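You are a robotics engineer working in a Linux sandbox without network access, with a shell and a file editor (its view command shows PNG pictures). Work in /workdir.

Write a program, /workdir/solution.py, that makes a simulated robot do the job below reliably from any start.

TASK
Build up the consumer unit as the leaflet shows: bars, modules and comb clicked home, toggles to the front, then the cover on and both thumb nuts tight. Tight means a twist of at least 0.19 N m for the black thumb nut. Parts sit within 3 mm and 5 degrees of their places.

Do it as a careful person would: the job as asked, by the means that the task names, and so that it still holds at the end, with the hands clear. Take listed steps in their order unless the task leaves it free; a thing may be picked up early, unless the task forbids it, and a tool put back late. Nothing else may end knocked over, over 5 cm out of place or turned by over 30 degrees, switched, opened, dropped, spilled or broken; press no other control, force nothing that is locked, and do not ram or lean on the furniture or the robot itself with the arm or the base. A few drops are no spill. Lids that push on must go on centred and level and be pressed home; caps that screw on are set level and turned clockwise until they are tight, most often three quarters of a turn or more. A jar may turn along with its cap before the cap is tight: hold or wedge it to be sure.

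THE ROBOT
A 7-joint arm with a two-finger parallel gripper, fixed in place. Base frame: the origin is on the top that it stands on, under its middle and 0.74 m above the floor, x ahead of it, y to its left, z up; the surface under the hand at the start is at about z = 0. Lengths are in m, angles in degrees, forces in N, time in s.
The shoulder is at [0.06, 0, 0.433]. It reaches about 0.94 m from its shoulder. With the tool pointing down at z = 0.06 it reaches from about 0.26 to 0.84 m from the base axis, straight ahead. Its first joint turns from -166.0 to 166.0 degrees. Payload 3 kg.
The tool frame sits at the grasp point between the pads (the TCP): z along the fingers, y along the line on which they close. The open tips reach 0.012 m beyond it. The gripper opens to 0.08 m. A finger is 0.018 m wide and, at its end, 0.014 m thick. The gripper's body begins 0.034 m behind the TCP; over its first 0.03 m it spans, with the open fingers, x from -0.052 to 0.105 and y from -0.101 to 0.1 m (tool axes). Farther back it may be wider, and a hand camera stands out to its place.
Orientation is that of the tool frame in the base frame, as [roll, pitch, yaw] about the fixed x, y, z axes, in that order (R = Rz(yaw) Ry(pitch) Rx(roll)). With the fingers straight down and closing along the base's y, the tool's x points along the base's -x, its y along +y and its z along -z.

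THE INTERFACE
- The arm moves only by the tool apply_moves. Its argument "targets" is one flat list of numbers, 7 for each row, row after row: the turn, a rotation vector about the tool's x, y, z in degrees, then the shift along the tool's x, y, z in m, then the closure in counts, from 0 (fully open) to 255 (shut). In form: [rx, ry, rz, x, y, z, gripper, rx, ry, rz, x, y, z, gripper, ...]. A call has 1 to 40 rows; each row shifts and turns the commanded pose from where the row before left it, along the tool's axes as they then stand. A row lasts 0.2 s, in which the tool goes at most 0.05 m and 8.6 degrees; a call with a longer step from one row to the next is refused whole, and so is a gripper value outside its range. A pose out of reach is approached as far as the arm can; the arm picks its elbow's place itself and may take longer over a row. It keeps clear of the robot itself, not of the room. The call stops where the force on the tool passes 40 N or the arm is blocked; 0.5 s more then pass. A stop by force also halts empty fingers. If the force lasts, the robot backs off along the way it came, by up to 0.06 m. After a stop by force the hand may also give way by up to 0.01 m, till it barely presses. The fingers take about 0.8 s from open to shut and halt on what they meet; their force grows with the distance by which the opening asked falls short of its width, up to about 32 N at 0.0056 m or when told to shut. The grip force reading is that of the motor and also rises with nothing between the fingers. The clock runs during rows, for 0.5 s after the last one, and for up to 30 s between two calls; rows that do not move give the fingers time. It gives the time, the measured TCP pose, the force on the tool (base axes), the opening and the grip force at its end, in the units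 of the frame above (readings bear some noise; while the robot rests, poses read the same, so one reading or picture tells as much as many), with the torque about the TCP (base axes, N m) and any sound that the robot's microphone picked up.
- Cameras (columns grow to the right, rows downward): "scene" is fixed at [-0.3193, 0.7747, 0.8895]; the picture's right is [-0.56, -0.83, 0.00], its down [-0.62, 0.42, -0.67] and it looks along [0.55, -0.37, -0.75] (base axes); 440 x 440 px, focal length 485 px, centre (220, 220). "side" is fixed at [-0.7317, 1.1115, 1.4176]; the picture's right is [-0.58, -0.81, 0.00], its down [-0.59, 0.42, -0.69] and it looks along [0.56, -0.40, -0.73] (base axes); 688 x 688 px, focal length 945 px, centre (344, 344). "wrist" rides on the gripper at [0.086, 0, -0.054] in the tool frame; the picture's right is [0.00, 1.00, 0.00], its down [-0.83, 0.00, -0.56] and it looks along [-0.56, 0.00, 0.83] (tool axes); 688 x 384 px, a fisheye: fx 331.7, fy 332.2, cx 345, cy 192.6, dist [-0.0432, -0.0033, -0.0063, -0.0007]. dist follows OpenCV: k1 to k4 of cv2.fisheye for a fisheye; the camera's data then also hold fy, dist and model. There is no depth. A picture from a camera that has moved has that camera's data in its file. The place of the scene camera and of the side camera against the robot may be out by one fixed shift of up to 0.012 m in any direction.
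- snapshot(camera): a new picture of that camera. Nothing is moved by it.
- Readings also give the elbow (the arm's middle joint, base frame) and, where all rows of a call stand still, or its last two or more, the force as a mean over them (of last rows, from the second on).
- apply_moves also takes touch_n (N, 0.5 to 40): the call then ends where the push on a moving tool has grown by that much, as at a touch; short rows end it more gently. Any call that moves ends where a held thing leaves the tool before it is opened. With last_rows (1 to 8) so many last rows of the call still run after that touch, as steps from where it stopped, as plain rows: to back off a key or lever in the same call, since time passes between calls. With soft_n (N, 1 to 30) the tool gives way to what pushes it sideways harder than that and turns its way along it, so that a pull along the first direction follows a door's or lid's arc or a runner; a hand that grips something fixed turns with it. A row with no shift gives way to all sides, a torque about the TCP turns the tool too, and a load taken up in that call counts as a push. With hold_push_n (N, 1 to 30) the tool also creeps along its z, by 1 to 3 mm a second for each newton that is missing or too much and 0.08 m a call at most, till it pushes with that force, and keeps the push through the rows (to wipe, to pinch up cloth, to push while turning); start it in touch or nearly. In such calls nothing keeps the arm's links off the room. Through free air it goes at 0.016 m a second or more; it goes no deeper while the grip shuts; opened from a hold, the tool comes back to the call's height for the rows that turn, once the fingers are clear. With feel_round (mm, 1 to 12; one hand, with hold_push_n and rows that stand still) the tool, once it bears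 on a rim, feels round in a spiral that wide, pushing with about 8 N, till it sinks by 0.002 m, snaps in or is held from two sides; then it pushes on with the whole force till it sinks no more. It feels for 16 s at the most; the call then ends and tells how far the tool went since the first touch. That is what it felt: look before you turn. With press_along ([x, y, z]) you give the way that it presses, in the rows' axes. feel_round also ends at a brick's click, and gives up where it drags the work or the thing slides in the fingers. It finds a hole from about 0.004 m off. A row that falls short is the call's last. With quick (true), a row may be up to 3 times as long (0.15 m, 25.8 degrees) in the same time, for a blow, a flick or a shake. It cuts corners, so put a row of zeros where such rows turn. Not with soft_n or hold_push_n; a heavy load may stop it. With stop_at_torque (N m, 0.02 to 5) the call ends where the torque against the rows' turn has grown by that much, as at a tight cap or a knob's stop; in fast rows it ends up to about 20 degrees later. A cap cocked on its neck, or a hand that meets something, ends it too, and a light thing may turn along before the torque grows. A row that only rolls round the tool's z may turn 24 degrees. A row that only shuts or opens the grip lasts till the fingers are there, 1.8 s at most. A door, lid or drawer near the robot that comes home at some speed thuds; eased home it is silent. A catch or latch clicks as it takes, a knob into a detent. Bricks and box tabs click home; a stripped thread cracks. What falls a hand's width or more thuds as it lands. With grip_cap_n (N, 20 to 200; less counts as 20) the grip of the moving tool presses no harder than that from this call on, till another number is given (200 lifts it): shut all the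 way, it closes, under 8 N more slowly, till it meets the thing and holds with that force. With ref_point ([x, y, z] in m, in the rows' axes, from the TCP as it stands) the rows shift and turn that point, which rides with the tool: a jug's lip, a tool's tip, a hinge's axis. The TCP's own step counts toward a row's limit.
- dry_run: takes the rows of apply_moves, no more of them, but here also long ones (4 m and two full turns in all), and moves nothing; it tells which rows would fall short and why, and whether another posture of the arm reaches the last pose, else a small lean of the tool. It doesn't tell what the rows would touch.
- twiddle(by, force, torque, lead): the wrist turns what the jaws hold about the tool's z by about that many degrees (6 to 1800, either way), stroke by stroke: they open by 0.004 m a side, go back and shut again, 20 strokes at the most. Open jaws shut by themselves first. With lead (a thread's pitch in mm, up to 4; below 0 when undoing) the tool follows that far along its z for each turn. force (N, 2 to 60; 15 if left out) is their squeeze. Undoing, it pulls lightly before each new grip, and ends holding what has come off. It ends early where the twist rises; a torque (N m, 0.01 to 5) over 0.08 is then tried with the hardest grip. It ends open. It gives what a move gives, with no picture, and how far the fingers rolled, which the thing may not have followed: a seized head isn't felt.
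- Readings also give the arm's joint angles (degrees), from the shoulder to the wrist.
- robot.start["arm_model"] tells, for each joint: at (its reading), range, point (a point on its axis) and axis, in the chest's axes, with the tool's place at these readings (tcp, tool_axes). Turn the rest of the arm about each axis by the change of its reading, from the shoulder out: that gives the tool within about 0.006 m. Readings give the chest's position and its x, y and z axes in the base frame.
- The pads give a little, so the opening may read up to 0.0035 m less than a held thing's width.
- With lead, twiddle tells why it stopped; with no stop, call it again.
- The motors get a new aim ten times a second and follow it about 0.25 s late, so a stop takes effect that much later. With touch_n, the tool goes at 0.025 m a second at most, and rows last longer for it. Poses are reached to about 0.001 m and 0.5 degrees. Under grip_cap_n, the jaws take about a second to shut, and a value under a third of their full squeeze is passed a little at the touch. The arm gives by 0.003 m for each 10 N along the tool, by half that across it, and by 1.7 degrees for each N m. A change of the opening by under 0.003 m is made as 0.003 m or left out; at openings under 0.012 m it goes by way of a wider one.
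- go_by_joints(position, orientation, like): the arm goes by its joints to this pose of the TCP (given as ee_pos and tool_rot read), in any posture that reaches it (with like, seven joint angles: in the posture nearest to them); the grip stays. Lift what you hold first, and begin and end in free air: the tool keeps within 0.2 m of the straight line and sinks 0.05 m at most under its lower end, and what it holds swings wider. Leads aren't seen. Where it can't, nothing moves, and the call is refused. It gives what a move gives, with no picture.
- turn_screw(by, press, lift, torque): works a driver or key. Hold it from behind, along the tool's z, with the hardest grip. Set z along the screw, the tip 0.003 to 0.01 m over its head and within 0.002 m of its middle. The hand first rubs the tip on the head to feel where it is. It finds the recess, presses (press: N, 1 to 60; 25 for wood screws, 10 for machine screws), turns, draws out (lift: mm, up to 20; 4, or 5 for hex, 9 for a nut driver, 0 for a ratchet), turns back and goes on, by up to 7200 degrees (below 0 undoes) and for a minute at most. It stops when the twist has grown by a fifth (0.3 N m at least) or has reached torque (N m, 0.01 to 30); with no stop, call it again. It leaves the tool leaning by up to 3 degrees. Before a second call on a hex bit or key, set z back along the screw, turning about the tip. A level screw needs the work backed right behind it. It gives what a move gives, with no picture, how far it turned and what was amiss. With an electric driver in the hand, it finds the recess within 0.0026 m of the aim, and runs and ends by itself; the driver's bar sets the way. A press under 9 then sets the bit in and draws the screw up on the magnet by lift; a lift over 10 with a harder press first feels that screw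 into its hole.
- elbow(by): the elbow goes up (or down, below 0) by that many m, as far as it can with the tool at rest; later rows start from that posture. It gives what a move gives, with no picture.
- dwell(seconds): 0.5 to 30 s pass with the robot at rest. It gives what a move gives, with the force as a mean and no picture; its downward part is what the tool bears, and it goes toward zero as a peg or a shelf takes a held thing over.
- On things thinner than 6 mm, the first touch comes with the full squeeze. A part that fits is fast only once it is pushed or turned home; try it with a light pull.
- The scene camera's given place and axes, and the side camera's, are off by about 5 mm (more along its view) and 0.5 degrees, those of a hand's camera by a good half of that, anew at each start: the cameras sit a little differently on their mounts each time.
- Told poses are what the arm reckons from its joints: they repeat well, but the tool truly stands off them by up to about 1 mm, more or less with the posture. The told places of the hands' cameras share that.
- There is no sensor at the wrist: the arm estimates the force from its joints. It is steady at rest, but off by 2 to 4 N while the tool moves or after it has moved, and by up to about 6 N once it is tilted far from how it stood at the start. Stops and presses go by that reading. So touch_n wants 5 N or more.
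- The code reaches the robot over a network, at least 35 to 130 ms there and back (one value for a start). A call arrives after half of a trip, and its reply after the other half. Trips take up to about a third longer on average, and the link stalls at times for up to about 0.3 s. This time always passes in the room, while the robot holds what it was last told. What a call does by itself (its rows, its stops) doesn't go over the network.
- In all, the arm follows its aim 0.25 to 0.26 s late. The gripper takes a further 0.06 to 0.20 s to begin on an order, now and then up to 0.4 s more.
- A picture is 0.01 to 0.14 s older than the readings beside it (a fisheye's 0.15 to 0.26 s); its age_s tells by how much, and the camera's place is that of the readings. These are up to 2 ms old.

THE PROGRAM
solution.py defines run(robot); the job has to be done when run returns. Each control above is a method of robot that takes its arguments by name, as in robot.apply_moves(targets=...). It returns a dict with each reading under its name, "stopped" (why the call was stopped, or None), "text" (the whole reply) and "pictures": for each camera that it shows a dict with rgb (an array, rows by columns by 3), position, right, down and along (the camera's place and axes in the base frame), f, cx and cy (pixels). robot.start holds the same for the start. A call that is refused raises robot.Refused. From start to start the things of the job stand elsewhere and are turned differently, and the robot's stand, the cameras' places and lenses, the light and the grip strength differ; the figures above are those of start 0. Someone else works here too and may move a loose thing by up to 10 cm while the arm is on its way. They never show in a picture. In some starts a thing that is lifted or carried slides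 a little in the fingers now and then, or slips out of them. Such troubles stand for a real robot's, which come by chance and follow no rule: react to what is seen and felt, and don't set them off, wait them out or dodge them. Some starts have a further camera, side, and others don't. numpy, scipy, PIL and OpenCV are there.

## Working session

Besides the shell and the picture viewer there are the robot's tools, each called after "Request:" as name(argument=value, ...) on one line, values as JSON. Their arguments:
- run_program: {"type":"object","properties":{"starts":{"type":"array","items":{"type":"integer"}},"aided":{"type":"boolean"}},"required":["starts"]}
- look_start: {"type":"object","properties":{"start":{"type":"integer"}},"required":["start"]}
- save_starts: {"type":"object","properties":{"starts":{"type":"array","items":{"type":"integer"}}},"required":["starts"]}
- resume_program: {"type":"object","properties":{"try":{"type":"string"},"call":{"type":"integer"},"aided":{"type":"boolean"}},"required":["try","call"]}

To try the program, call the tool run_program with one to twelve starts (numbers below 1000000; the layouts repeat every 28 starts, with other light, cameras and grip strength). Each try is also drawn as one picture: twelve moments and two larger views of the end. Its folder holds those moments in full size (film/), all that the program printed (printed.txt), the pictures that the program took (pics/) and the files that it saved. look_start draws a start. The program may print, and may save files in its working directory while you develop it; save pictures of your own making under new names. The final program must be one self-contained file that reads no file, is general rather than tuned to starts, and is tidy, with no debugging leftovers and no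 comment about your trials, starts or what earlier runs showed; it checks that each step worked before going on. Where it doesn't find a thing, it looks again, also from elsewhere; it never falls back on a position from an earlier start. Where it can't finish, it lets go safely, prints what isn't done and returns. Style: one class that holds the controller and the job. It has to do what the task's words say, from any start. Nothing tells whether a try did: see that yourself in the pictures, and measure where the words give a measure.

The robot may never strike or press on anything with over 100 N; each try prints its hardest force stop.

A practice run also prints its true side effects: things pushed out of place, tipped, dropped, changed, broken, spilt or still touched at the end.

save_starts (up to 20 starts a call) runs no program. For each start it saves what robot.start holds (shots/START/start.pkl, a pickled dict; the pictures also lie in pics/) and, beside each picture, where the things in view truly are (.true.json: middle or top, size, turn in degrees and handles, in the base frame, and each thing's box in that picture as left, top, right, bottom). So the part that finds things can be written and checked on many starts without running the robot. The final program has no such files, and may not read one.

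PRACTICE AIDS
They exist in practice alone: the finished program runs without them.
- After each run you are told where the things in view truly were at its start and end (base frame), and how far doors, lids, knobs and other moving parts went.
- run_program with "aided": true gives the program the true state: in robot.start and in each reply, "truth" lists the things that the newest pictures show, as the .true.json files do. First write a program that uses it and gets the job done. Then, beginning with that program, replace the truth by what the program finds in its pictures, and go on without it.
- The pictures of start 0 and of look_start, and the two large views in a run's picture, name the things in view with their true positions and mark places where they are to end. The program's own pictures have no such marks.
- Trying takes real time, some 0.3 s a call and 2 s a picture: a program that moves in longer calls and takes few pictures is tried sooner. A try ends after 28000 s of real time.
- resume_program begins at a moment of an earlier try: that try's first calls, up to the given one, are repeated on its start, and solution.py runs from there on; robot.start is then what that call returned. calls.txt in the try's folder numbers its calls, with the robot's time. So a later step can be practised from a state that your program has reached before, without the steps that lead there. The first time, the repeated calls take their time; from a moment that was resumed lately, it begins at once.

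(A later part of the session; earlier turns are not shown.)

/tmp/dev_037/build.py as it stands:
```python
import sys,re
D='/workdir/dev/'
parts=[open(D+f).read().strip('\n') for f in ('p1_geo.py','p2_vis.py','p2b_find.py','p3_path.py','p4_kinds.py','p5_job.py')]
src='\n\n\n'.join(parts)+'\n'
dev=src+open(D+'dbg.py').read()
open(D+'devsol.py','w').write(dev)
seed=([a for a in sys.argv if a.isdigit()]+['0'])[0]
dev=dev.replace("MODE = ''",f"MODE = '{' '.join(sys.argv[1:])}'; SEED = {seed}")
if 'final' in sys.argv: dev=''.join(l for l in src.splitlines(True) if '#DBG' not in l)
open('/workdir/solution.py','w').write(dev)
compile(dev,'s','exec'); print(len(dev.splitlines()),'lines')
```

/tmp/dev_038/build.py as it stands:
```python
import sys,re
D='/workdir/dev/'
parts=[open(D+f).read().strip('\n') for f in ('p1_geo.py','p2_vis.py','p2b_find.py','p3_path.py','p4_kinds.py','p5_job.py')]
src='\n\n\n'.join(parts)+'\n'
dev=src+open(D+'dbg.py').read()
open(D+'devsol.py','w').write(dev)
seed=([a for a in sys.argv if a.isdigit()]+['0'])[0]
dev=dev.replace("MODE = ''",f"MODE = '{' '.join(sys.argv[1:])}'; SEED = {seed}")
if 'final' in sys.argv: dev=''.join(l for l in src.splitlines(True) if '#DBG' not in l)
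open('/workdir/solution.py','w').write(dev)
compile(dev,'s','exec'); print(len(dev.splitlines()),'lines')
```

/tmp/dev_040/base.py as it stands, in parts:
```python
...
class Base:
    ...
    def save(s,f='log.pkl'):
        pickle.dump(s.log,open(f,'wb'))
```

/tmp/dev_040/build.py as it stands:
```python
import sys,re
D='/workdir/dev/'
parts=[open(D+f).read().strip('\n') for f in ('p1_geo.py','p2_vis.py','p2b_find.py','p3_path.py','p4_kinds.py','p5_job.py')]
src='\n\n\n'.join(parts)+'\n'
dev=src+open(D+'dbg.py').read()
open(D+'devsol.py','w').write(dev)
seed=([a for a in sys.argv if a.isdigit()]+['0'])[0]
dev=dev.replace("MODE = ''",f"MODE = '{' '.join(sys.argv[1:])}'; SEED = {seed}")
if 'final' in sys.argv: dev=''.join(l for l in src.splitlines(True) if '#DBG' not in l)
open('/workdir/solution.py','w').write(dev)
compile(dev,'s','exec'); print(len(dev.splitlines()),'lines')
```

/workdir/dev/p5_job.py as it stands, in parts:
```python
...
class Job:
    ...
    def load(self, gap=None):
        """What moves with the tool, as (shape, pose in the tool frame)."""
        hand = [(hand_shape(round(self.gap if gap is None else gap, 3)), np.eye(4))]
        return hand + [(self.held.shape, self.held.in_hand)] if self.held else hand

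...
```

```bash
cd /workdir; for r in runs/044_*; do echo "=== $r"; grep -n -B6 -A2 "passed its limit" $r/notes.txt | cut -c1-190; grep -h "crept\|pressed" $r/notes.txt; done
```

```text
=== runs/044_start1001
177-   error [ 0.22  1.37  0.54  0.44 -0.33  0.34] 1.48 unit [-0.02 -0.09  0.16  0.03 -0.    0.01]
178-   [pic 89 ]
179-   in hand [ 0.23  0.05  0.1   0.03  0.07 -0.12] 0.71 
180-   error [-0.14  0.14  0.26  0.11  0.22 -0.16] 0.25 unit [-0.24  0.05  0.13  0.03  0.   -0.01]
181-   lowered [-0.36  0.34  5.46  0.11  0.22 -0.26] [1.1, 0.3, -0.2] None
182-   heard snap
183:   stopped: stopped in row 1: the force on the tool passed its limit at 40 N (the readings are from after the stop); the c [2.1, 0.8, -2.8]
184-   crept [-0.6   0.58  0.06  0.21  0.32 -0.16] [2.1, 0.8, -2.8] snap
185-   [pic 90 ]
--
235-   unit [ 0.32 -0.06  0.    0.   -0.   -0.02] 0.63
236-   [pic 102 ]
237-   in hand [ 0.32  0.02 -0.05  0.1   0.21 -0.02] 0.75 
238-   error [ 0.22 -0.47  0.21  0.26  0.13 -0.16] 0.5 unit [-0.26 -0.21 -0.27 -0.01  0.    0.03]
239-   lowered [-0.24  0.    4.51 -0.14 -0.07  0.04] [-0.5, 0.8, 1.5] None
240-   heard snap
241:   stopped: stopped in row 1: the force on the tool passed its limit at 50 N (the readings are from after the stop); the c [0.6, -1.0, 0.5]
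242-   crept [-0.34  0.74 -0.29 -0.04 -0.07  0.04] [0.6, -1.0, 0.5] snap
243-   [pic 103 ]
--
254-   unit [-0.48 -0.07  0.   -0.   -0.    0.  ] 0.62
255-   [pic 106 ]
256-   in hand [-0.66 -0.09  0.35  0.04  0.47  0.06] 0.74 
257-   error [-0.15  0.18  0.63  0.27  0.27  0.08] 0.2 unit [ 0.26  0.08 -0.06 -0.05  0.02  0.01]
258-   lowered [0.06 0.27 5.33 0.27 0.27 0.38] [1.1, -0.9, 0.7] None
259-   heard snap
260:   stopped: stopped in row 1: the force on the tool passed its limit at 67 N (the readings are from after the stop); the c [1.2, -2.4, 1.0]
261-   crept [-0.23  0.54  0.13  0.27  0.27  0.38] [1.2, -2.4, 1.0] snap
262-   [pic 107 ]
   crept [ 0.73  0.05  1.72  0.07 -0.4  -0.17] [-6.6, -2.3, 13.4] snap
   crept [ 1.5  -0.5   2.61 -0.17  1.43  0.02] [-3.6, 1.9, 12.5] snap
   crept [-0.6   0.58  0.06  0.21  0.32 -0.16] [2.1, 0.8, -2.8] snap
   crept [-0.43  0.06 -0.12  0.29 -0.16 -0.11] [1.6, -1.1, 11.7] snap
   crept [-0.51  0.69 -0.19  0.18  0.03 -0.3 ] [-1.8, 0.5, 12.7] snap
   crept [-0.34  0.74 -0.29 -0.04 -0.07  0.04] [0.6, -1.0, 0.5] snap
   crept [-0.23  0.54  0.13  0.27  0.27  0.38] [1.2, -2.4, 1.0] snap
   crept [-0.13  1.07  0.13  0.34  0.02  0.32] [-3.4, 0.8, 12.9] snap
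   crept [-0.17  0.17  1.08  0.24  0.3   0.18] [0.5, -0.4, 10.3] snap
   crept [-0.07  0.43  0.42 -0.09  0.08 -0.  ] [1.3, -1.4, 10.7] snap
   crept [-0.49  0.41 -0.37 -0.05  0.37 -0.12] [-1.6, -0.1, 10.2] snap
   crept [ 0.18  0.17 -0.65  0.25  0.    0.23] [-0.3, 2.3, 6.0] snap
=== runs/044_start102
240-   error [-0.86  0.6   0.16  0.14  0.31 -0.43] 1.16 unit [ 0.19  0.27 -0.14 -0.09 -0.01 -0.01]
241-   [pic 66 ]
242-   in hand [-0.41 -0.01 -0.22 -0.13  0.84  0.52] 0.8 
243-   error [ 0.    0.07 -0.17  0.04  0.72  0.58] 0.42 unit [ 0.07  0.02 -0.09 -0.07  0.01 -0.01]
244-   lowered [-0.2   0.78  4.43  0.04  0.72  0.18] [-0.1, 0.2, 2.3] None
245-   heard snap
246:   stopped: stopped in row 1: the force on the tool passed its limit at 40 N (the readings are from after the stop); the c [0.4, 1.2, 1.8]
247-   crept [-0.39  0.58 -0.47 -0.06  0.72  0.18] [0.4, 1.2, 1.8] snap
248-   [pic 67 ]
   crept [0.69 0.33 1.02 0.17 0.03 0.29] [-2.0, -2.1, 7.0] snap
   crept [-0.19  0.2   0.93  0.31  0.95 -0.2 ] [-6.3, -0.9, 18.9] snap
   crept [-0.74  0.09 -0.15 -0.17 -0.38  0.02] [-4.8, 0.4, 13.2] snap
   crept [-0.66 -0.08 -0.36 -0.07 -0.11  0.03] [-1.3, -1.1, 12.7] snap
   crept [-0.75  0.64 -0.52 -0.08  0.76 -0.05] [-1.5, -0.3, 13.8] snap
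   crept [-0.38  0.53  0.03  0.29  0.37  0.14] [-0.7, 1.4, 11.5] snap
   crept [-0.23  0.58  0.91 -0.02  0.27  0.06] [-2.8, 0.0, 12.6] snap
   crept [-0.43  0.13  0.28 -0.23  0.3   0.11] [-4.3, -0.6, 14.6] snap
   crept [-0.52  1.04 -0.3   0.24  0.14  0.05] [-4.5, -1.3, 16.2] snap
   crept [-0.39  0.58 -0.47 -0.06  0.72  0.18] [0.4, 1.2, 1.8] snap
   crept [-0.07  0.5  -0.08  0.11  0.38  0.08] [-3.3, 2.5, 12.8] snap
   crept [-0.49 -0.34 -1.18  1.   -0.09 -0.21] [-8.0, -1.5, 20.1] snap
=== runs/044_start4012
258-   error [-0.88  0.74 -0.12  0.31  0.06 -0.29] 1.09 unit [ 0.27  0.01 -0.01 -0.16 -0.01  0.04]
259-   [pic 70 ]
260-   in hand [-0.03 -0.07  0.11 -0.01 -0.01  0.  ] 0.95 
261-   error [-0.42  0.3  -0.41  0.02 -0.13  0.26] 0.6 unit [ 0.2   0.01  0.06 -0.16 -0.02 -0.01]
262-   lowered [-0.26  0.17  4.79  0.02 -0.03 -0.04] [-0.6, 1.8, 2.2] None
263-   heard snap
264:   stopped: stopped in row 1: the force on the tool passed its limit at 40 N (the readings are from after the stop); the c [-1.4, 1.5, -0.3]
265-   crept [-0.39  0.33 -0.21  0.02 -0.03 -0.04] [-1.4, 1.5, -0.3] snap
266-   [pic 71 ]
   crept [ 0.37  0.21  0.65  0.13 -0.26 -0.19] [-10.5, 2.6, 21.1] snap
   crept [-0.08 -0.36  0.23  0.23  0.26  0.02] [-4.3, 3.1, 14.3] snap
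   crept [-1.18 -0.01 -0.04 -0.47  0.03  0.19] [-5.4, 3.9, 17.1] snap
   crept [-1.21  0.13 -0.38  0.21 -0.25  0.21] [-5.0, 3.2, 16.0] snap
   crept [-0.15  0.6   0.88 -0.09 -0.57 -0.07] [-4.0, 3.4, 13.9] snap
   crept [-0.23  0.84 -0.23  0.08  0.1   0.23] [-0.4, 0.7, 11.4] snap
   crept [-0.41  0.38 -0.11 -0.16  0.09  0.05] [-3.3, 3.0, 13.0] snap
   crept [-0.01  0.65 -0.07  0.42 -0.37  0.21] [-2.8, 1.4, 12.1] snap
   crept [-0.73  0.52  0.13  0.2   0.12 -0.  ] [-2.1, 1.8, 13.4] snap
   crept [-0.22  0.43 -0.31 -0.05  0.16 -0.  ] [-0.6, 2.7, 10.4] snap
   crept [-0.39  0.33 -0.21  0.02 -0.03 -0.04] [-1.4, 1.5, -0.3] snap
   crept [ 0.2  -0.25 -0.34 -0.01  0.29  0.19] [-2.1, 4.6, 16.6] snap
=== runs/044_start7005
129-   unit [ 0.12  0.6   0.    0.   -0.   -0.15] 0.66
130-   [pic 39 ]
131-   in hand [-0.04 -0.18 -0.09 -0.1   0.06  0.08] 0.8 
132-   error [-0.54  0.54 -0.12  0.26 -0.09  0.03] 0.56 unit [-0.15 -0.46 -0.07  0.07  0.07  0.03]
133-   lowered [-0.33  0.62  4.38  0.16 -0.09  0.13] [0.3, -1.2, 1.5] None
134-   heard snap
135:   stopped: stopped in row 1: the force on the tool passed its limit at 41 N (the readings are from after the stop); the c [0.0, -1.4, 1.7]
136-   crept [-1.12  0.31 -0.23 -0.04 -0.19  0.23] [0.0, -1.4, 1.7] snap
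137-   [pic 40 ]
   crept [ 0.8  -0.03  0.47  0.52 -0.43  0.17] [-3.1, -8.3, 16.5] snap
   crept [-0.41  0.18 -0.09 -0.16  0.57 -0.04] [-2.5, -2.6, 17.2] snap
   crept [-0.55 -0.17 -0.12 -0.42 -0.45  0.12] [-2.8, -2.8, 17.1] snap
   crept [-1.34  0.61 -0.26  0.06  0.18 -0.05] [-2.0, -2.2, 16.4] snap
   crept [-1.12  0.31 -0.23 -0.04 -0.19  0.23] [0.0, -1.4, 1.7] snap
   crept [-0.41  0.31  0.31 -0.14  0.21  0.13] [-1.2, -0.2, 13.0] snap
   crept [-0.42  0.55 -0.46 -0.07 -0.07  0.1 ] [-2.6, -4.4, 16.8] snap
   crept [-0.38  0.03 -0.14 -0.15  0.43  0.19] [-2.9, -1.8, 14.2] snap
   crept [-0.04  0.42  0.03 -0.04 -0.03 -0.03] [-1.7, -2.2, 13.5] snap
   crept [-0.07  0.52 -0.4   0.03  0.2  -0.17] [-0.3, -1.4, 13.4] snap
   crept [-0.15  0.56  0.11  0.05 -0.1  -0.11] [2.2, 0.1, 12.2] snap
   crept [ 0.21 -0.27 -0.74 -0.37  0.09 -0.06] [-1.3, -4.6, 15.1] snap
```

```bash
cd /workdir && cp /tmp/dev_040/p5_job.py dev/p5_job.py && python3 dev/build.py final && cmp solution.py /tmp/final_040.py && echo same && python3 -c "
print([(11200+28*7*i+l, l) for i,l in enumerate([1,2,3,7,9,10,13,14,15,16,18,19,20,22,24,25,26,27])])"
```

```text
1788 lines
same
[(11201, 1), (11398, 2), (11595, 3), (11795, 7), (11993, 9), (12190, 10), (12389, 13), (12586, 14), (12783, 15), (12980, 16), (13178, 18), (13375, 19), (13572, 20), (13770, 22), (13968, 24), (14165, 25), (14362, 26), (14559, 27)]
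```

Request:
run_program(starts=[11201,11398,11595,11795,11993])

```text
start 11201: the program ran to its end; ended at 1499 s after 613 calls; force stops 0; side effects: none; picture: runs/045_start11201/film.png
truly, at the start (base frame, m): consumer unit middle [0.458, -0.035, 0.045], turned -130.0 degrees; white front cover middle [0.198, -0.304, 0.031], turned -42.0 degrees; main isolator middle [0.687, 0.079, 0.037], turned -134.0 degrees; trip module middle [0.682, 0.192, 0.037], turned -131.0 degrees; blue breaker middle [0.563, 0.186, 0.037], turned -137.0 degrees; blue breaker middle [0.471, 0.299, 0.037], turned -102.0 degrees; yellow breaker middle [0.598, 0.208, 0.037], turned -136.0 degrees; green breaker middle [0.586, 0.329, 0.037], turned -139.0 degrees; yellow breaker middle [0.652, 0.389, 0.037], turned -102.0 degrees; green breaker middle [0.701, 0.247, 0.037], turned -131.0 degrees; blank module middle [0.852, 0.148, 0.033], turned -130.0 degrees; blue neutral bar middle [0.405, 0.191, 0.013], turned -131.0 degrees; green earth bar middle [0.372, 0.108, 0.013], turned -135.0 degrees; orange busbar comb middle [0.28, 0.012, 0.02], turned -149.0 degrees; black thumb nut middle [0.208, -0.116, 0.008], turned -150.0 degrees; black thumb nut middle [0.261, -0.173, 0.008], turned -135.0 degrees
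truly, at the end (base frame, m): consumer unit middle [0.456, -0.034, 0.045], turned -130.0 degrees; white front cover middle [0.456, -0.035, 0.062], turned 50.0 degrees; main isolator middle [0.513, 0.034, 0.062], turned -129.0 degrees; trip module middle [0.488, 0.004, 0.062], turned -130.0 degrees; blue breaker middle [0.469, -0.019, 0.062], turned -130.0 degrees; blue breaker middle [0.456, -0.035, 0.062], turned -130.0 degrees; yellow breaker middle [0.444, -0.05, 0.062], turned -130.0 degrees; green breaker middle [0.431, -0.066, 0.062], turned -130.0 degrees; yellow breaker middle [0.418, -0.081, 0.062], turned -130.0 degrees; green breaker middle [0.405, -0.096, 0.062], turned -130.0 degrees; blank module middle [0.392, -0.112, 0.058], turned -130.0 degrees; blue neutral bar middle [0.541, -0.027, 0.043], turned 50.0 degrees; green earth bar middle [0.464, -0.119, 0.043], turned -130.0 degrees; orange busbar comb middle [0.407, -0.02, 0.05], turned -130.0 degrees; black thumb nut middle [0.552, 0.081, 0.083], turned -155.0 degrees; black thumb nut middle [0.36, -0.15, 0.083], turned -120.0 degrees
Setback: the fingers closed to 0 mm on the neutral bar.
Setback: the earth bar is no longer in the hand.
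Setback: the hand stopped 14 mm and 15 degrees short.
Setback: the thumb nut is no longer in the hand.
The consumer unit is built up.

start 11398: the program ran to its end; ended at 1238 s after 518 calls; force stops 0; side effects: none; picture: runs/045_start11398/film.png
truly, at the start (base frame, m): consumer unit middle [0.452, -0.044, 0.045], turned -142.0 degrees; white front cover middle [0.157, -0.266, 0.031], turned -42.0 degrees; main isolator middle [0.624, 0.117, 0.037], turned -131.0 degrees; trip module middle [0.734, 0.049, 0.037], turned -136.0 degrees; blue breaker middle [0.552, 0.192, 0.037], turned -145.0 degrees; blue breaker middle [0.536, 0.358, 0.037], turned -145.0 degrees; yellow breaker middle [0.603, 0.215, 0.037], turned -139.0 degrees; green breaker middle [0.459, 0.275, 0.037], turned -121.0 degrees; yellow breaker middle [0.627, 0.284, 0.037], turned -112.0 degrees; green breaker middle [0.718, 0.224, 0.037], turned -140.0 degrees; blank module middle [0.842, 0.172, 0.033], turned -141.0 degrees; blue neutral bar middle [0.384, 0.222, 0.013], turned -162.0 degrees; green earth bar middle [0.27, 0.071, 0.013], turned -135.0 degrees; orange busbar comb middle [0.267, 0.001, 0.02], turned -131.0 degrees; black thumb nut middle [0.178, -0.074, 0.008], turned -133.0 degrees; black thumb nut middle [0.299, -0.237, 0.008], turned -131.0 degrees
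truly, at the end (base frame, m): consumer unit middle [0.451, -0.044, 0.045], turned -142.0 degrees; white front cover middle [0.451, -0.044, 0.062], turned 38.0 degrees; main isolator middle [0.522, 0.012, 0.062], turned -142.0 degrees; trip module middle [0.49, -0.013, 0.062], turned -142.0 degrees; blue breaker middle [0.467, -0.032, 0.062], turned -142.0 degrees; blue breaker middle [0.451, -0.044, 0.062], turned -142.0 degrees; yellow breaker middle [0.435, -0.056, 0.062], turned -142.0 degrees; green breaker middle [0.419, -0.069, 0.062], turned -142.0 degrees; yellow breaker middle [0.404, -0.081, 0.062], turned -142.0 degrees; green breaker middle [0.388, -0.093, 0.062], turned -142.0 degrees; blank module middle [0.372, -0.106, 0.058], turned -142.0 degrees; blue neutral bar middle [0.535, -0.054, 0.043], turned -142.0 degrees; green earth bar middle [0.44, -0.128, 0.043], turned -142.0 degrees; orange busbar comb middle [0.406, -0.019, 0.05], turned -142.0 degrees; black thumb nut middle [0.569, 0.048, 0.083], turned 87.0 degrees; black thumb nut middle [0.332, -0.136, 0.083], turned -145.0 degrees
The consumer unit is built up.

start 11595: the program ran to its end; ended at 1745 s after 638 calls; force stops 0; side effects: none; picture: runs/045_start11595/film.png
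truly, at the start (base frame, m): consumer unit middle [0.439, -0.023, 0.045], turned -132.0 degrees; white front cover middle [0.246, -0.366, 0.031], turned -47.0 degrees; main isolator middle [0.674, 0.091, 0.037], turned -131.0 degrees; trip module middle [0.714, 0.164, 0.037], turned -127.0 degrees; blue breaker middle [0.51, 0.248, 0.037], turned -136.0 degrees; blue breaker middle [0.534, 0.358, 0.037], turned -117.0 degrees; yellow breaker middle [0.511, 0.301, 0.037], turned -131.0 degrees; green breaker middle [0.655, 0.283, 0.037], turned -114.0 degrees; yellow breaker middle [0.682, 0.341, 0.037], turned -123.0 degrees; green breaker middle [0.777, 0.083, 0.037], turned -114.0 degrees; blank module middle [0.854, 0.179, 0.033], turned -169.0 degrees; blue neutral bar middle [0.434, 0.195, 0.013], turned -136.0 degrees; green earth bar middle [0.334, 0.118, 0.013], turned -108.0 degrees; orange busbar comb middle [0.223, 0.01, 0.02], turned -152.0 degrees; black thumb nut middle [0.207, -0.129, 0.008], turned -171.0 degrees; black thumb nut middle [0.326, -0.276, 0.008], turned -146.0 degrees
truly, at the end (base frame, m): consumer unit middle [0.438, -0.023, 0.045], turned -132.0 degrees; white front cover middle [0.437, -0.023, 0.062], turned 48.0 degrees; main isolator middle [0.498, 0.045, 0.062], turned -132.0 degrees; trip module middle [0.471, 0.015, 0.062], turned -131.0 degrees; blue breaker middle [0.451, -0.008, 0.062], turned -132.0 degrees; blue breaker middle [0.438, -0.023, 0.062], turned -132.0 degrees; yellow breaker middle [0.425, -0.038, 0.062], turned -132.0 degrees; green breaker middle [0.411, -0.053, 0.062], turned -132.0 degrees; yellow breaker middle [0.398, -0.068, 0.062], turned -132.0 degrees; green breaker middle [0.385, -0.083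, 0.062], turned -132.0 degrees; blank module middle [0.371, -0.098, 0.058], turned -132.0 degrees; blue neutral bar middle [0.522, -0.018, 0.043], turned -132.0 degrees; green earth bar middle [0.442, -0.108, 0.043], turned -132.0 degrees; orange busbar comb middle [0.39, -0.007, 0.05], turned -132.0 degrees; black thumb nut middle [0.338, -0.135, 0.083], turned -172.0 degrees; black thumb nut middle [0.538, 0.089, 0.083], turned -134.0 degrees
The consumer unit is built up.

start 11795: the program ran to its end; ended at 1476 s after 571 calls; force stops 0; side effects: none; picture: runs/045_start11795/film.png
truly, at the start (base frame, m): consumer unit middle [0.334, 0.289, 0.045], turned -93.0 degrees; white front cover middle [0.38, -0.056, 0.031], turned 0.0 degrees; main isolator middle [0.367, 0.532, 0.037], turned -88.0 degrees; trip module middle [0.431, 0.592, 0.037], turned -86.0 degrees; blue breaker middle [0.115, 0.397, 0.037], turned -67.0 degrees; blue breaker middle [0.136, 0.612, 0.037], turned -89.0 degrees; yellow breaker middle [0.232, 0.549, 0.037], turned -63.0 degrees; green breaker middle [0.287, 0.621, 0.037], turned -73.0 degrees; yellow breaker middle [0.144, 0.74, 0.037], turned -88.0 degrees; green breaker middle [0.473, 0.692, 0.037], turned -100.0 degrees; blank module middle [0.306, 0.728, 0.033], turned -89.0 degrees; blue neutral bar middle [0.199, 0.447, 0.013], turned -91.0 degrees; green earth bar middle [0.148, 0.281, 0.013], turned -86.0 degrees; orange busbar comb middle [0.172, 0.138, 0.02], turned -78.0 degrees; black thumb nut middle [0.294, 0.065, 0.008], turned -95.0 degrees; black thumb nut middle [0.448, 0.062, 0.008], turned -99.0 degrees
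truly, at the end (base frame, m): consumer unit middle [0.332, 0.29, 0.045], turned -94.0 degrees; white front cover middle [0.332, 0.29, 0.062], turned 86.0 degrees; main isolator middle [0.338, 0.38, 0.062], turned -94.0 degrees; trip module middle [0.335, 0.34, 0.062], turned -94.0 degrees; blue breaker middle [0.332, 0.29, 0.062], turned -94.0 degrees; blue breaker middle [0.334, 0.31, 0.062], turned -94.0 degrees; yellow breaker middle [0.331, 0.27, 0.062], turned -94.0 degrees; green breaker middle [0.329, 0.25, 0.062], turned -94.0 degrees; yellow breaker middle [0.328, 0.23, 0.062], turned -94.0 degrees; green breaker middle [0.327, 0.21, 0.062], turned -94.0 degrees; blank module middle [0.325, 0.19, 0.058], turned -94.0 degrees; blue neutral bar middle [0.396, 0.346, 0.043], turned -94.0 degrees; green earth bar middle [0.387, 0.226, 0.043], turned 86.0 degrees; orange busbar comb middle [0.284, 0.273, 0.05], turned -94.0 degrees; black thumb nut middle [0.321, 0.14, 0.083], turned 142.0 degrees; black thumb nut middle [0.342, 0.44, 0.083], turned -117.0 degrees
Setback: the cover is no longer in the hand.
The consumer unit is built up.

start 11993: the program ran to its end; ended at 1478 s after 568 calls; force stops 1, the hardest at 40 N; side effects: none; picture: runs/045_start11993/film.png
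truly, at the start (base frame, m): consumer unit middle [0.454, -0.029, 0.045], turned -134.0 degrees; white front cover middle [0.168, -0.284, 0.031], turned -34.0 degrees; main isolator middle [0.615, 0.127, 0.037], turned -137.0 degrees; trip module middle [0.698, 0.139, 0.037], turned -115.0 degrees; blue breaker middle [0.502, 0.236, 0.037], turned -143.0 degrees; blue breaker middle [0.549, 0.389, 0.037], turned -125.0 degrees; yellow breaker middle [0.54, 0.258, 0.037], turned -129.0 degrees; green breaker middle [0.596, 0.281, 0.037], turned -144.0 degrees; yellow breaker middle [0.659, 0.31, 0.037], turned -99.0 degrees; green breaker middle [0.734, 0.207, 0.037], turned -117.0 degrees; blank module middle [0.815, 0.246, 0.033], turned -116.0 degrees; blue neutral bar middle [0.437, 0.196, 0.013], turned -110.0 degrees; green earth bar middle [0.278, 0.086, 0.013], turned -116.0 degrees; orange busbar comb middle [0.282, 0.005, 0.02], turned -143.0 degrees; black thumb nut middle [0.208, -0.112, 0.008], turned -133.0 degrees; black thumb nut middle [0.326, -0.222, 0.008], turned -104.0 degrees
truly, at the end (base frame, m): consumer unit middle [0.453, -0.031, 0.045], turned -134.0 degrees; white front cover middle [0.453, -0.032, 0.062], turned 46.0 degrees; main isolator middle [0.516, 0.034, 0.062], turned -134.0 degrees; trip module middle [0.488, 0.005, 0.062], turned -134.0 degrees; blue breaker middle [0.467, -0.017, 0.062], turned -134.0 degrees; blue breaker middle [0.453, -0.032, 0.062], turned -134.0 degrees; yellow breaker middle [0.439, -0.046, 0.062], turned -134.0 degrees; green breaker middle [0.425, -0.06, 0.062], turned -134.0 degrees; yellow breaker middle [0.412, -0.075, 0.062], turned -134.0 degrees; green breaker middle [0.398, -0.089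, 0.062], turned -134.0 degrees; blank module middle [0.384, -0.104, 0.058], turned -134.0 degrees; blue neutral bar middle [0.538, -0.03, 0.043], turned -134.0 degrees; green earth bar middle [0.454, -0.116, 0.043], turned -134.0 degrees; orange busbar comb middle [0.406, -0.014, 0.05], turned -134.0 degrees; black thumb nut middle [0.557, 0.076, 0.083], turned -180.0 degrees; black thumb nut middle [0.349, -0.139, 0.083], turned -122.0 degrees
Setback: the blue breaker is no longer in the hand.
Setback: the green breaker is no longer in the hand.
The consumer unit is built up.
```

```bash
cd /workdir && grep -n -i "cover" dev/p4_kinds.py dev/p1_geo.py | head -20; ls shots | head -40; python3 - <<'E'
import json,glob
f=sorted(glob.glob('shots/0/pics/*side*.true.json')+glob.glob('shots/0/*side*.true.json'))
print(f)
d=json.load(open(f[0]))
print(json.dumps(d)[:3000])
E
```

```text
dev/p4_kinds.py:96:    "cover": make_kind(cover_shape(), "white", [hold((0, y, 54), Y, 10.5, seats=30) for y in (-55, 55)],
dev/p4_kinds.py:125:         ("blank module", (100, 0, 25)), ("comb", (20, -54, 30.5)), ("cover", (0, 0, 30.5)),
dev/p1_geo.py:1:"""Builds up the consumer unit: bars, modules, comb, cover and thumb nuts.
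dev/p1_geo.py:159:def cover_shape():
0
1
10
11
12
13
14
15
16
17
18
19
2
20
21
22
23
24
25
26
27
28
29
3
4
5
6
7
8
9
['shots/0/pics/000_side.true.json']
{"time_s": 0.0, "things": [{"name": "consumer unit", "centre": [0.334, 0.3, 0.045], "size": [0.37, 0.2, 0.089], "yaw": -94.0, "tilt": 0, "foot_top_z": [0.0, 0.089], "box": [260, 281, 464, 411]}, {"name": "white front cover", "centre": [0.375, -0.052, 0.031], "size": [0.34, 0.16, 0.062], "yaw": 1.0, "tilt": 0, "foot_top_z": [0.0, 0.062], "handles": [[0.375, -0.107, 0.054], [0.374, 0.003, 0.054]], "box": [403, 201, 553, 323]}, {"name": "main isolator", "centre": [0.362, 0.546, 0.037], "size": [0.038, 0.082, 0.073], "yaw": -98.0, "tilt": 0, "foot_top_z": [0.0, 0.073], "box": [236, 356, 272, 406]}, {"name": "trip module", "centre": [0.412, 0.609, 0.037], "size": [0.038, 0.082, 0.073], "yaw": -92.0, "tilt": 0, "foot_top_z": [0.0, 0.073], "box": [194, 354, 232, 404]}, {"name": "blue breaker", "centre": [0.216, 0.532, 0.037], "size": [0.018, 0.082, 0.073], "yaw": -91.0, "tilt": 0, "foot_top_z": [0.0, 0.073], "box": [285, 402, 317, 449]}, {"name": "blue breaker", "centre": [0.141, 0.636, 0.037], "size": [0.018, 0.082, 0.073], "yaw": -105.0, "tilt": 0, "foot_top_z": [0.0, 0.073], "box": [264, 453, 288, 505]}, {"name": "yellow breaker", "centre": [0.248, 0.583, 0.037], "size": [0.018, 0.082, 0.073], "yaw": -84.0, "tilt": 0, "foot_top_z": [0.0, 0.073], "box": [251, 404, 286, 450]}, {"name": "green breaker", "centre": [0.243, 0.671, 0.037], "size": [0.018, 0.082, 0.073], "yaw": -110.0, "tilt": 0, "foot_top_z": [0.0, 0.073], "box": [220, 425, 239, 476]}, {"name": "yellow breaker", "centre": [0.167, 0.733, 0.037], "size": [0.018, 0.082, 0.073], "yaw": -77.0, "tilt": 0, "foot_top_z": [0.0, 0.073], "box": [201, 471, 242, 518]}, {"name":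 "green breaker", "centre": [0.424, 0.662, 0.037], "size": [0.018, 0.082, 0.073], "yaw": -92.0, "tilt": 0, "foot_top_z": [0.0, 0.073], "box": [171, 364, 201, 410]}, {"name": "blank module", "centre": [0.347, 0.751, 0.033], "size": [0.018, 0.082, 0.065], "yaw": -59.0, "tilt": 0, "foot_top_z": [0.0, 0.065], "box": [141, 413, 187, 451]}, {"name": "blue neutral bar", "centre": [0.181, 0.438, 0.013], "size": [0.09, 0.014, 0.026], "yaw": -76.0, "tilt": 0, "foot_top_z": [0.0, 0.026], "box": [334, 400, 370, 438]}, {"name": "green earth bar", "centre": [0.159, 0.312, 0.013], "size": [0.09, 0.014, 0.026], "yaw": -105.0, "tilt": 0, "foot_top_z": [0.0, 0.026], "box": [389, 385, 434, 409]}, {"name": "orange busbar comb", "centre": [0.17, 0.162, 0.02], "size": [0.14, 0.027, 0.04], "yaw": -95.0, "tilt": 0, "foot_top_z": [0.0, 0.04], "box": [437, 357, 466, 381]}, {"name": "black thumb nut", "centre": [0.296, 0.074, 0.008], "size": [0.026, 0.025, 0.016], "yaw": -91.0, "tilt": 0, "foot_top_z": [0.0, 0.016], "box": [452, 301, 465, 313]}, {"name": "black thumb nut", "centre": [0.441, 0.078, 0.008], "size": [0.026, 0.025, 0.016], "yaw": -78.0, "tilt": 0, "foot_top_z": [0.0, 0.016], "box": [409, 265, 421, 276]}]}
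```

View /workdir/runs/045_start11795/film.png

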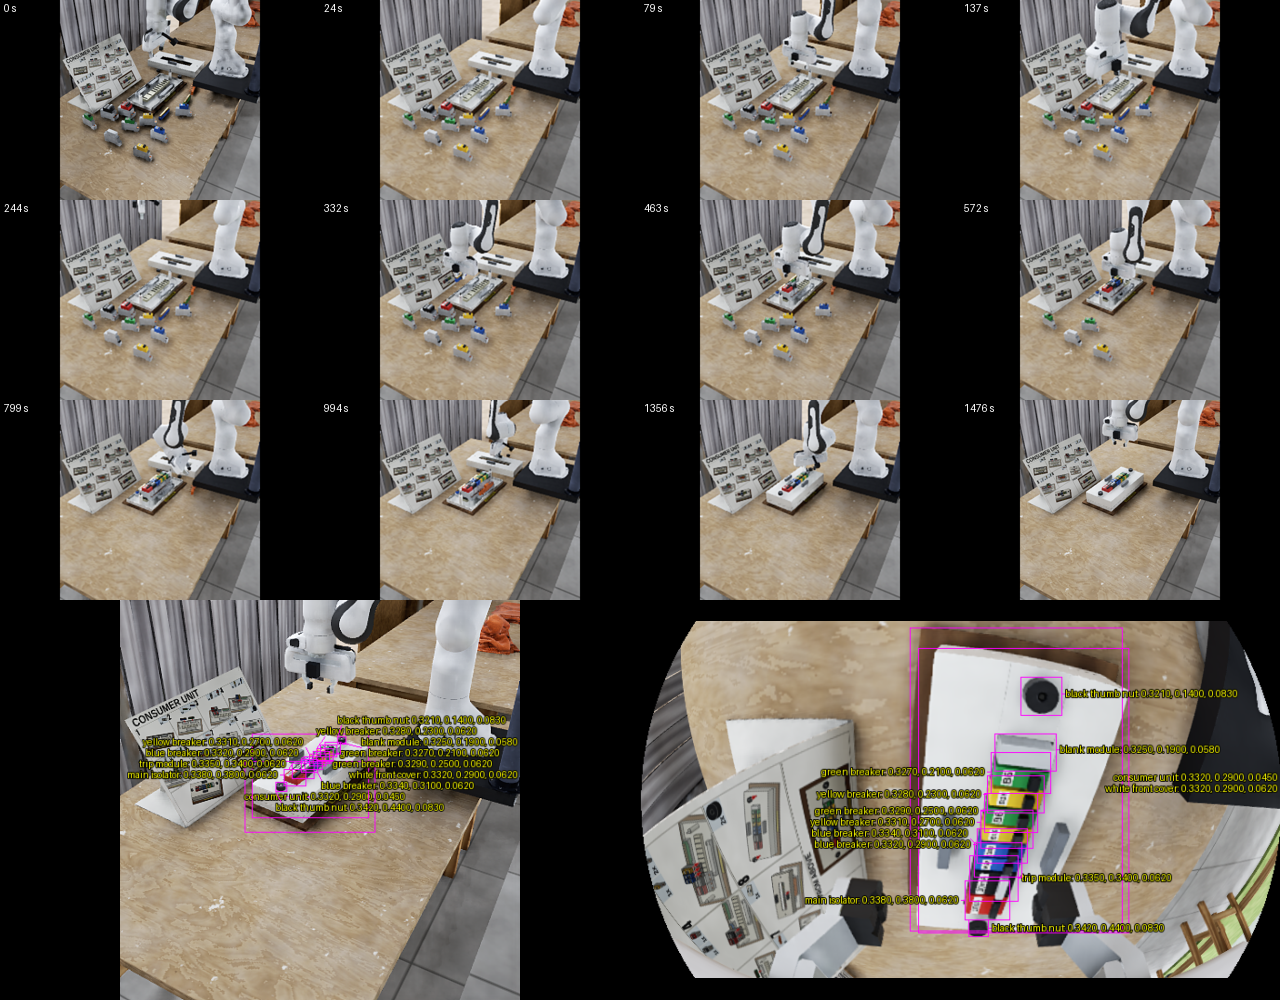

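```bash
cd /workdir && sed -n 159,175p dev/p1_geo.py; sed -n 92,100p dev/p4_kinds.py; sed -n 395,408p dev/p5_job.py; ls *.png dev/*.png /tmp/*leaf*.png 2>/dev/null | head -30; python3 - <<'E'
from PIL import Image
import json,glob
ims=[]
for s in (0,1,2,4):
    fs=glob.glob(f'shots/{s}/pics/000_side.png') or glob.glob(f'shots/{s}/pics/000_scene.png')
    d=json.load(open(fs[0].replace('.png','.true.json')))
    b=[t for t in d['things'] if 'cover' in t['name']]
    if not b: continue
    b=b[0]['box']; im=Image.open(fs[0]).crop((b[0]-10,b[1]-10,b[2]+10,b[3]+10))
    ims.append(im.resize((500,400),Image.LANCZOS))
f=sorted(glob.glob('runs/045_start11795/film/*'))
print(f[-3:])
im=Image.open(f[-1]); print(im.size)
w,h=im.size
ims.append(im.crop((int(.28*w),int(.28*h),int(.7*w),int(.62*h))).resize((500,400),Image.LANCZOS))
W=Image.new('RGB',(1500,800))
for i,im in enumerate(ims): W.paste(im,(500*(i%3),400*(i//3)))
W.save('/tmp/covers.png')
E
```

```text
def cover_shape():
    solids = []
    for s in (-1, 1):
        solids += [box("white", 170, (s * 23.8, s * 80), (41.5, 44.2)),
                   box("white", (s * 110.4, s * 170), 80, (41.5, 44.2)),
                   box("white", 170, (s * 77, s * 80), (0, 44.2)),
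                   box("white", (s * 167, s * 170), 80, (0, 44.2)),
                   box("slate", 29.6, (s * 49.8, s * 60.3), (44.2, 61.8)),
                   cylinder("hole", s * 150, 3.8, (44, 44.25))]
    return make_shape(solids)


def nut_shape():
    return make_shape([cylinder("black", 0, 12.7, (4.9, 16)), cylinder("black", 0, 7, (0, 4.9)),
                       cylinder("hole", 0, 4, (-0.05, 16.05))], 1.0)



ASKEW = Record(rank=3, T=None)
KINDS = {
    "unit": make_kind(unit_shape(), "label"),
    "cover": make_kind(cover_shape(), "white", [hold((0, y, 54), Y, 10.5, seats=30) for y in (-55, 55)],
                       turns=(0, 180), hover=0.032, certain=0.45),
    "leaflet": make_kind(make_shape([box("white", 210, (0, 3), (0, 303))], 6.0), "white",
                         ups=[(0, (0, -0.5, 0.866))]),
    "main isolator": module_kind("red", 18.6),
    def seat_for(self, thing, goal, grip):
        """The thing's pose in the unit that suits a grip best, with its cost, if the hand fits there."""
        options = []
        for angle in thing.kind.turns:
            seat = goal @ pose(axes=turn(angle))
            T = seat @ grip
            cost = (1 - np.cos(np.radians(bearing(-T[:2, 0]) - thing.kind.heading))) / 2
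            options.append((cost, seat))
        for cost, seat in sorted(options, key=lambda o: o[0]):
            T = self.unit.T @ seat @ grip
            if within_reach(T, 8) and within_reach(shifted(T, 0.1 * UP), 8):
                return cost, seat
        return np.inf, None

['runs/045_start11795/film/09_994s.png', 'runs/045_start11795/film/10_1356s.png', 'runs/045_start11795/film/11_1476s.png']
(640, 400)
```

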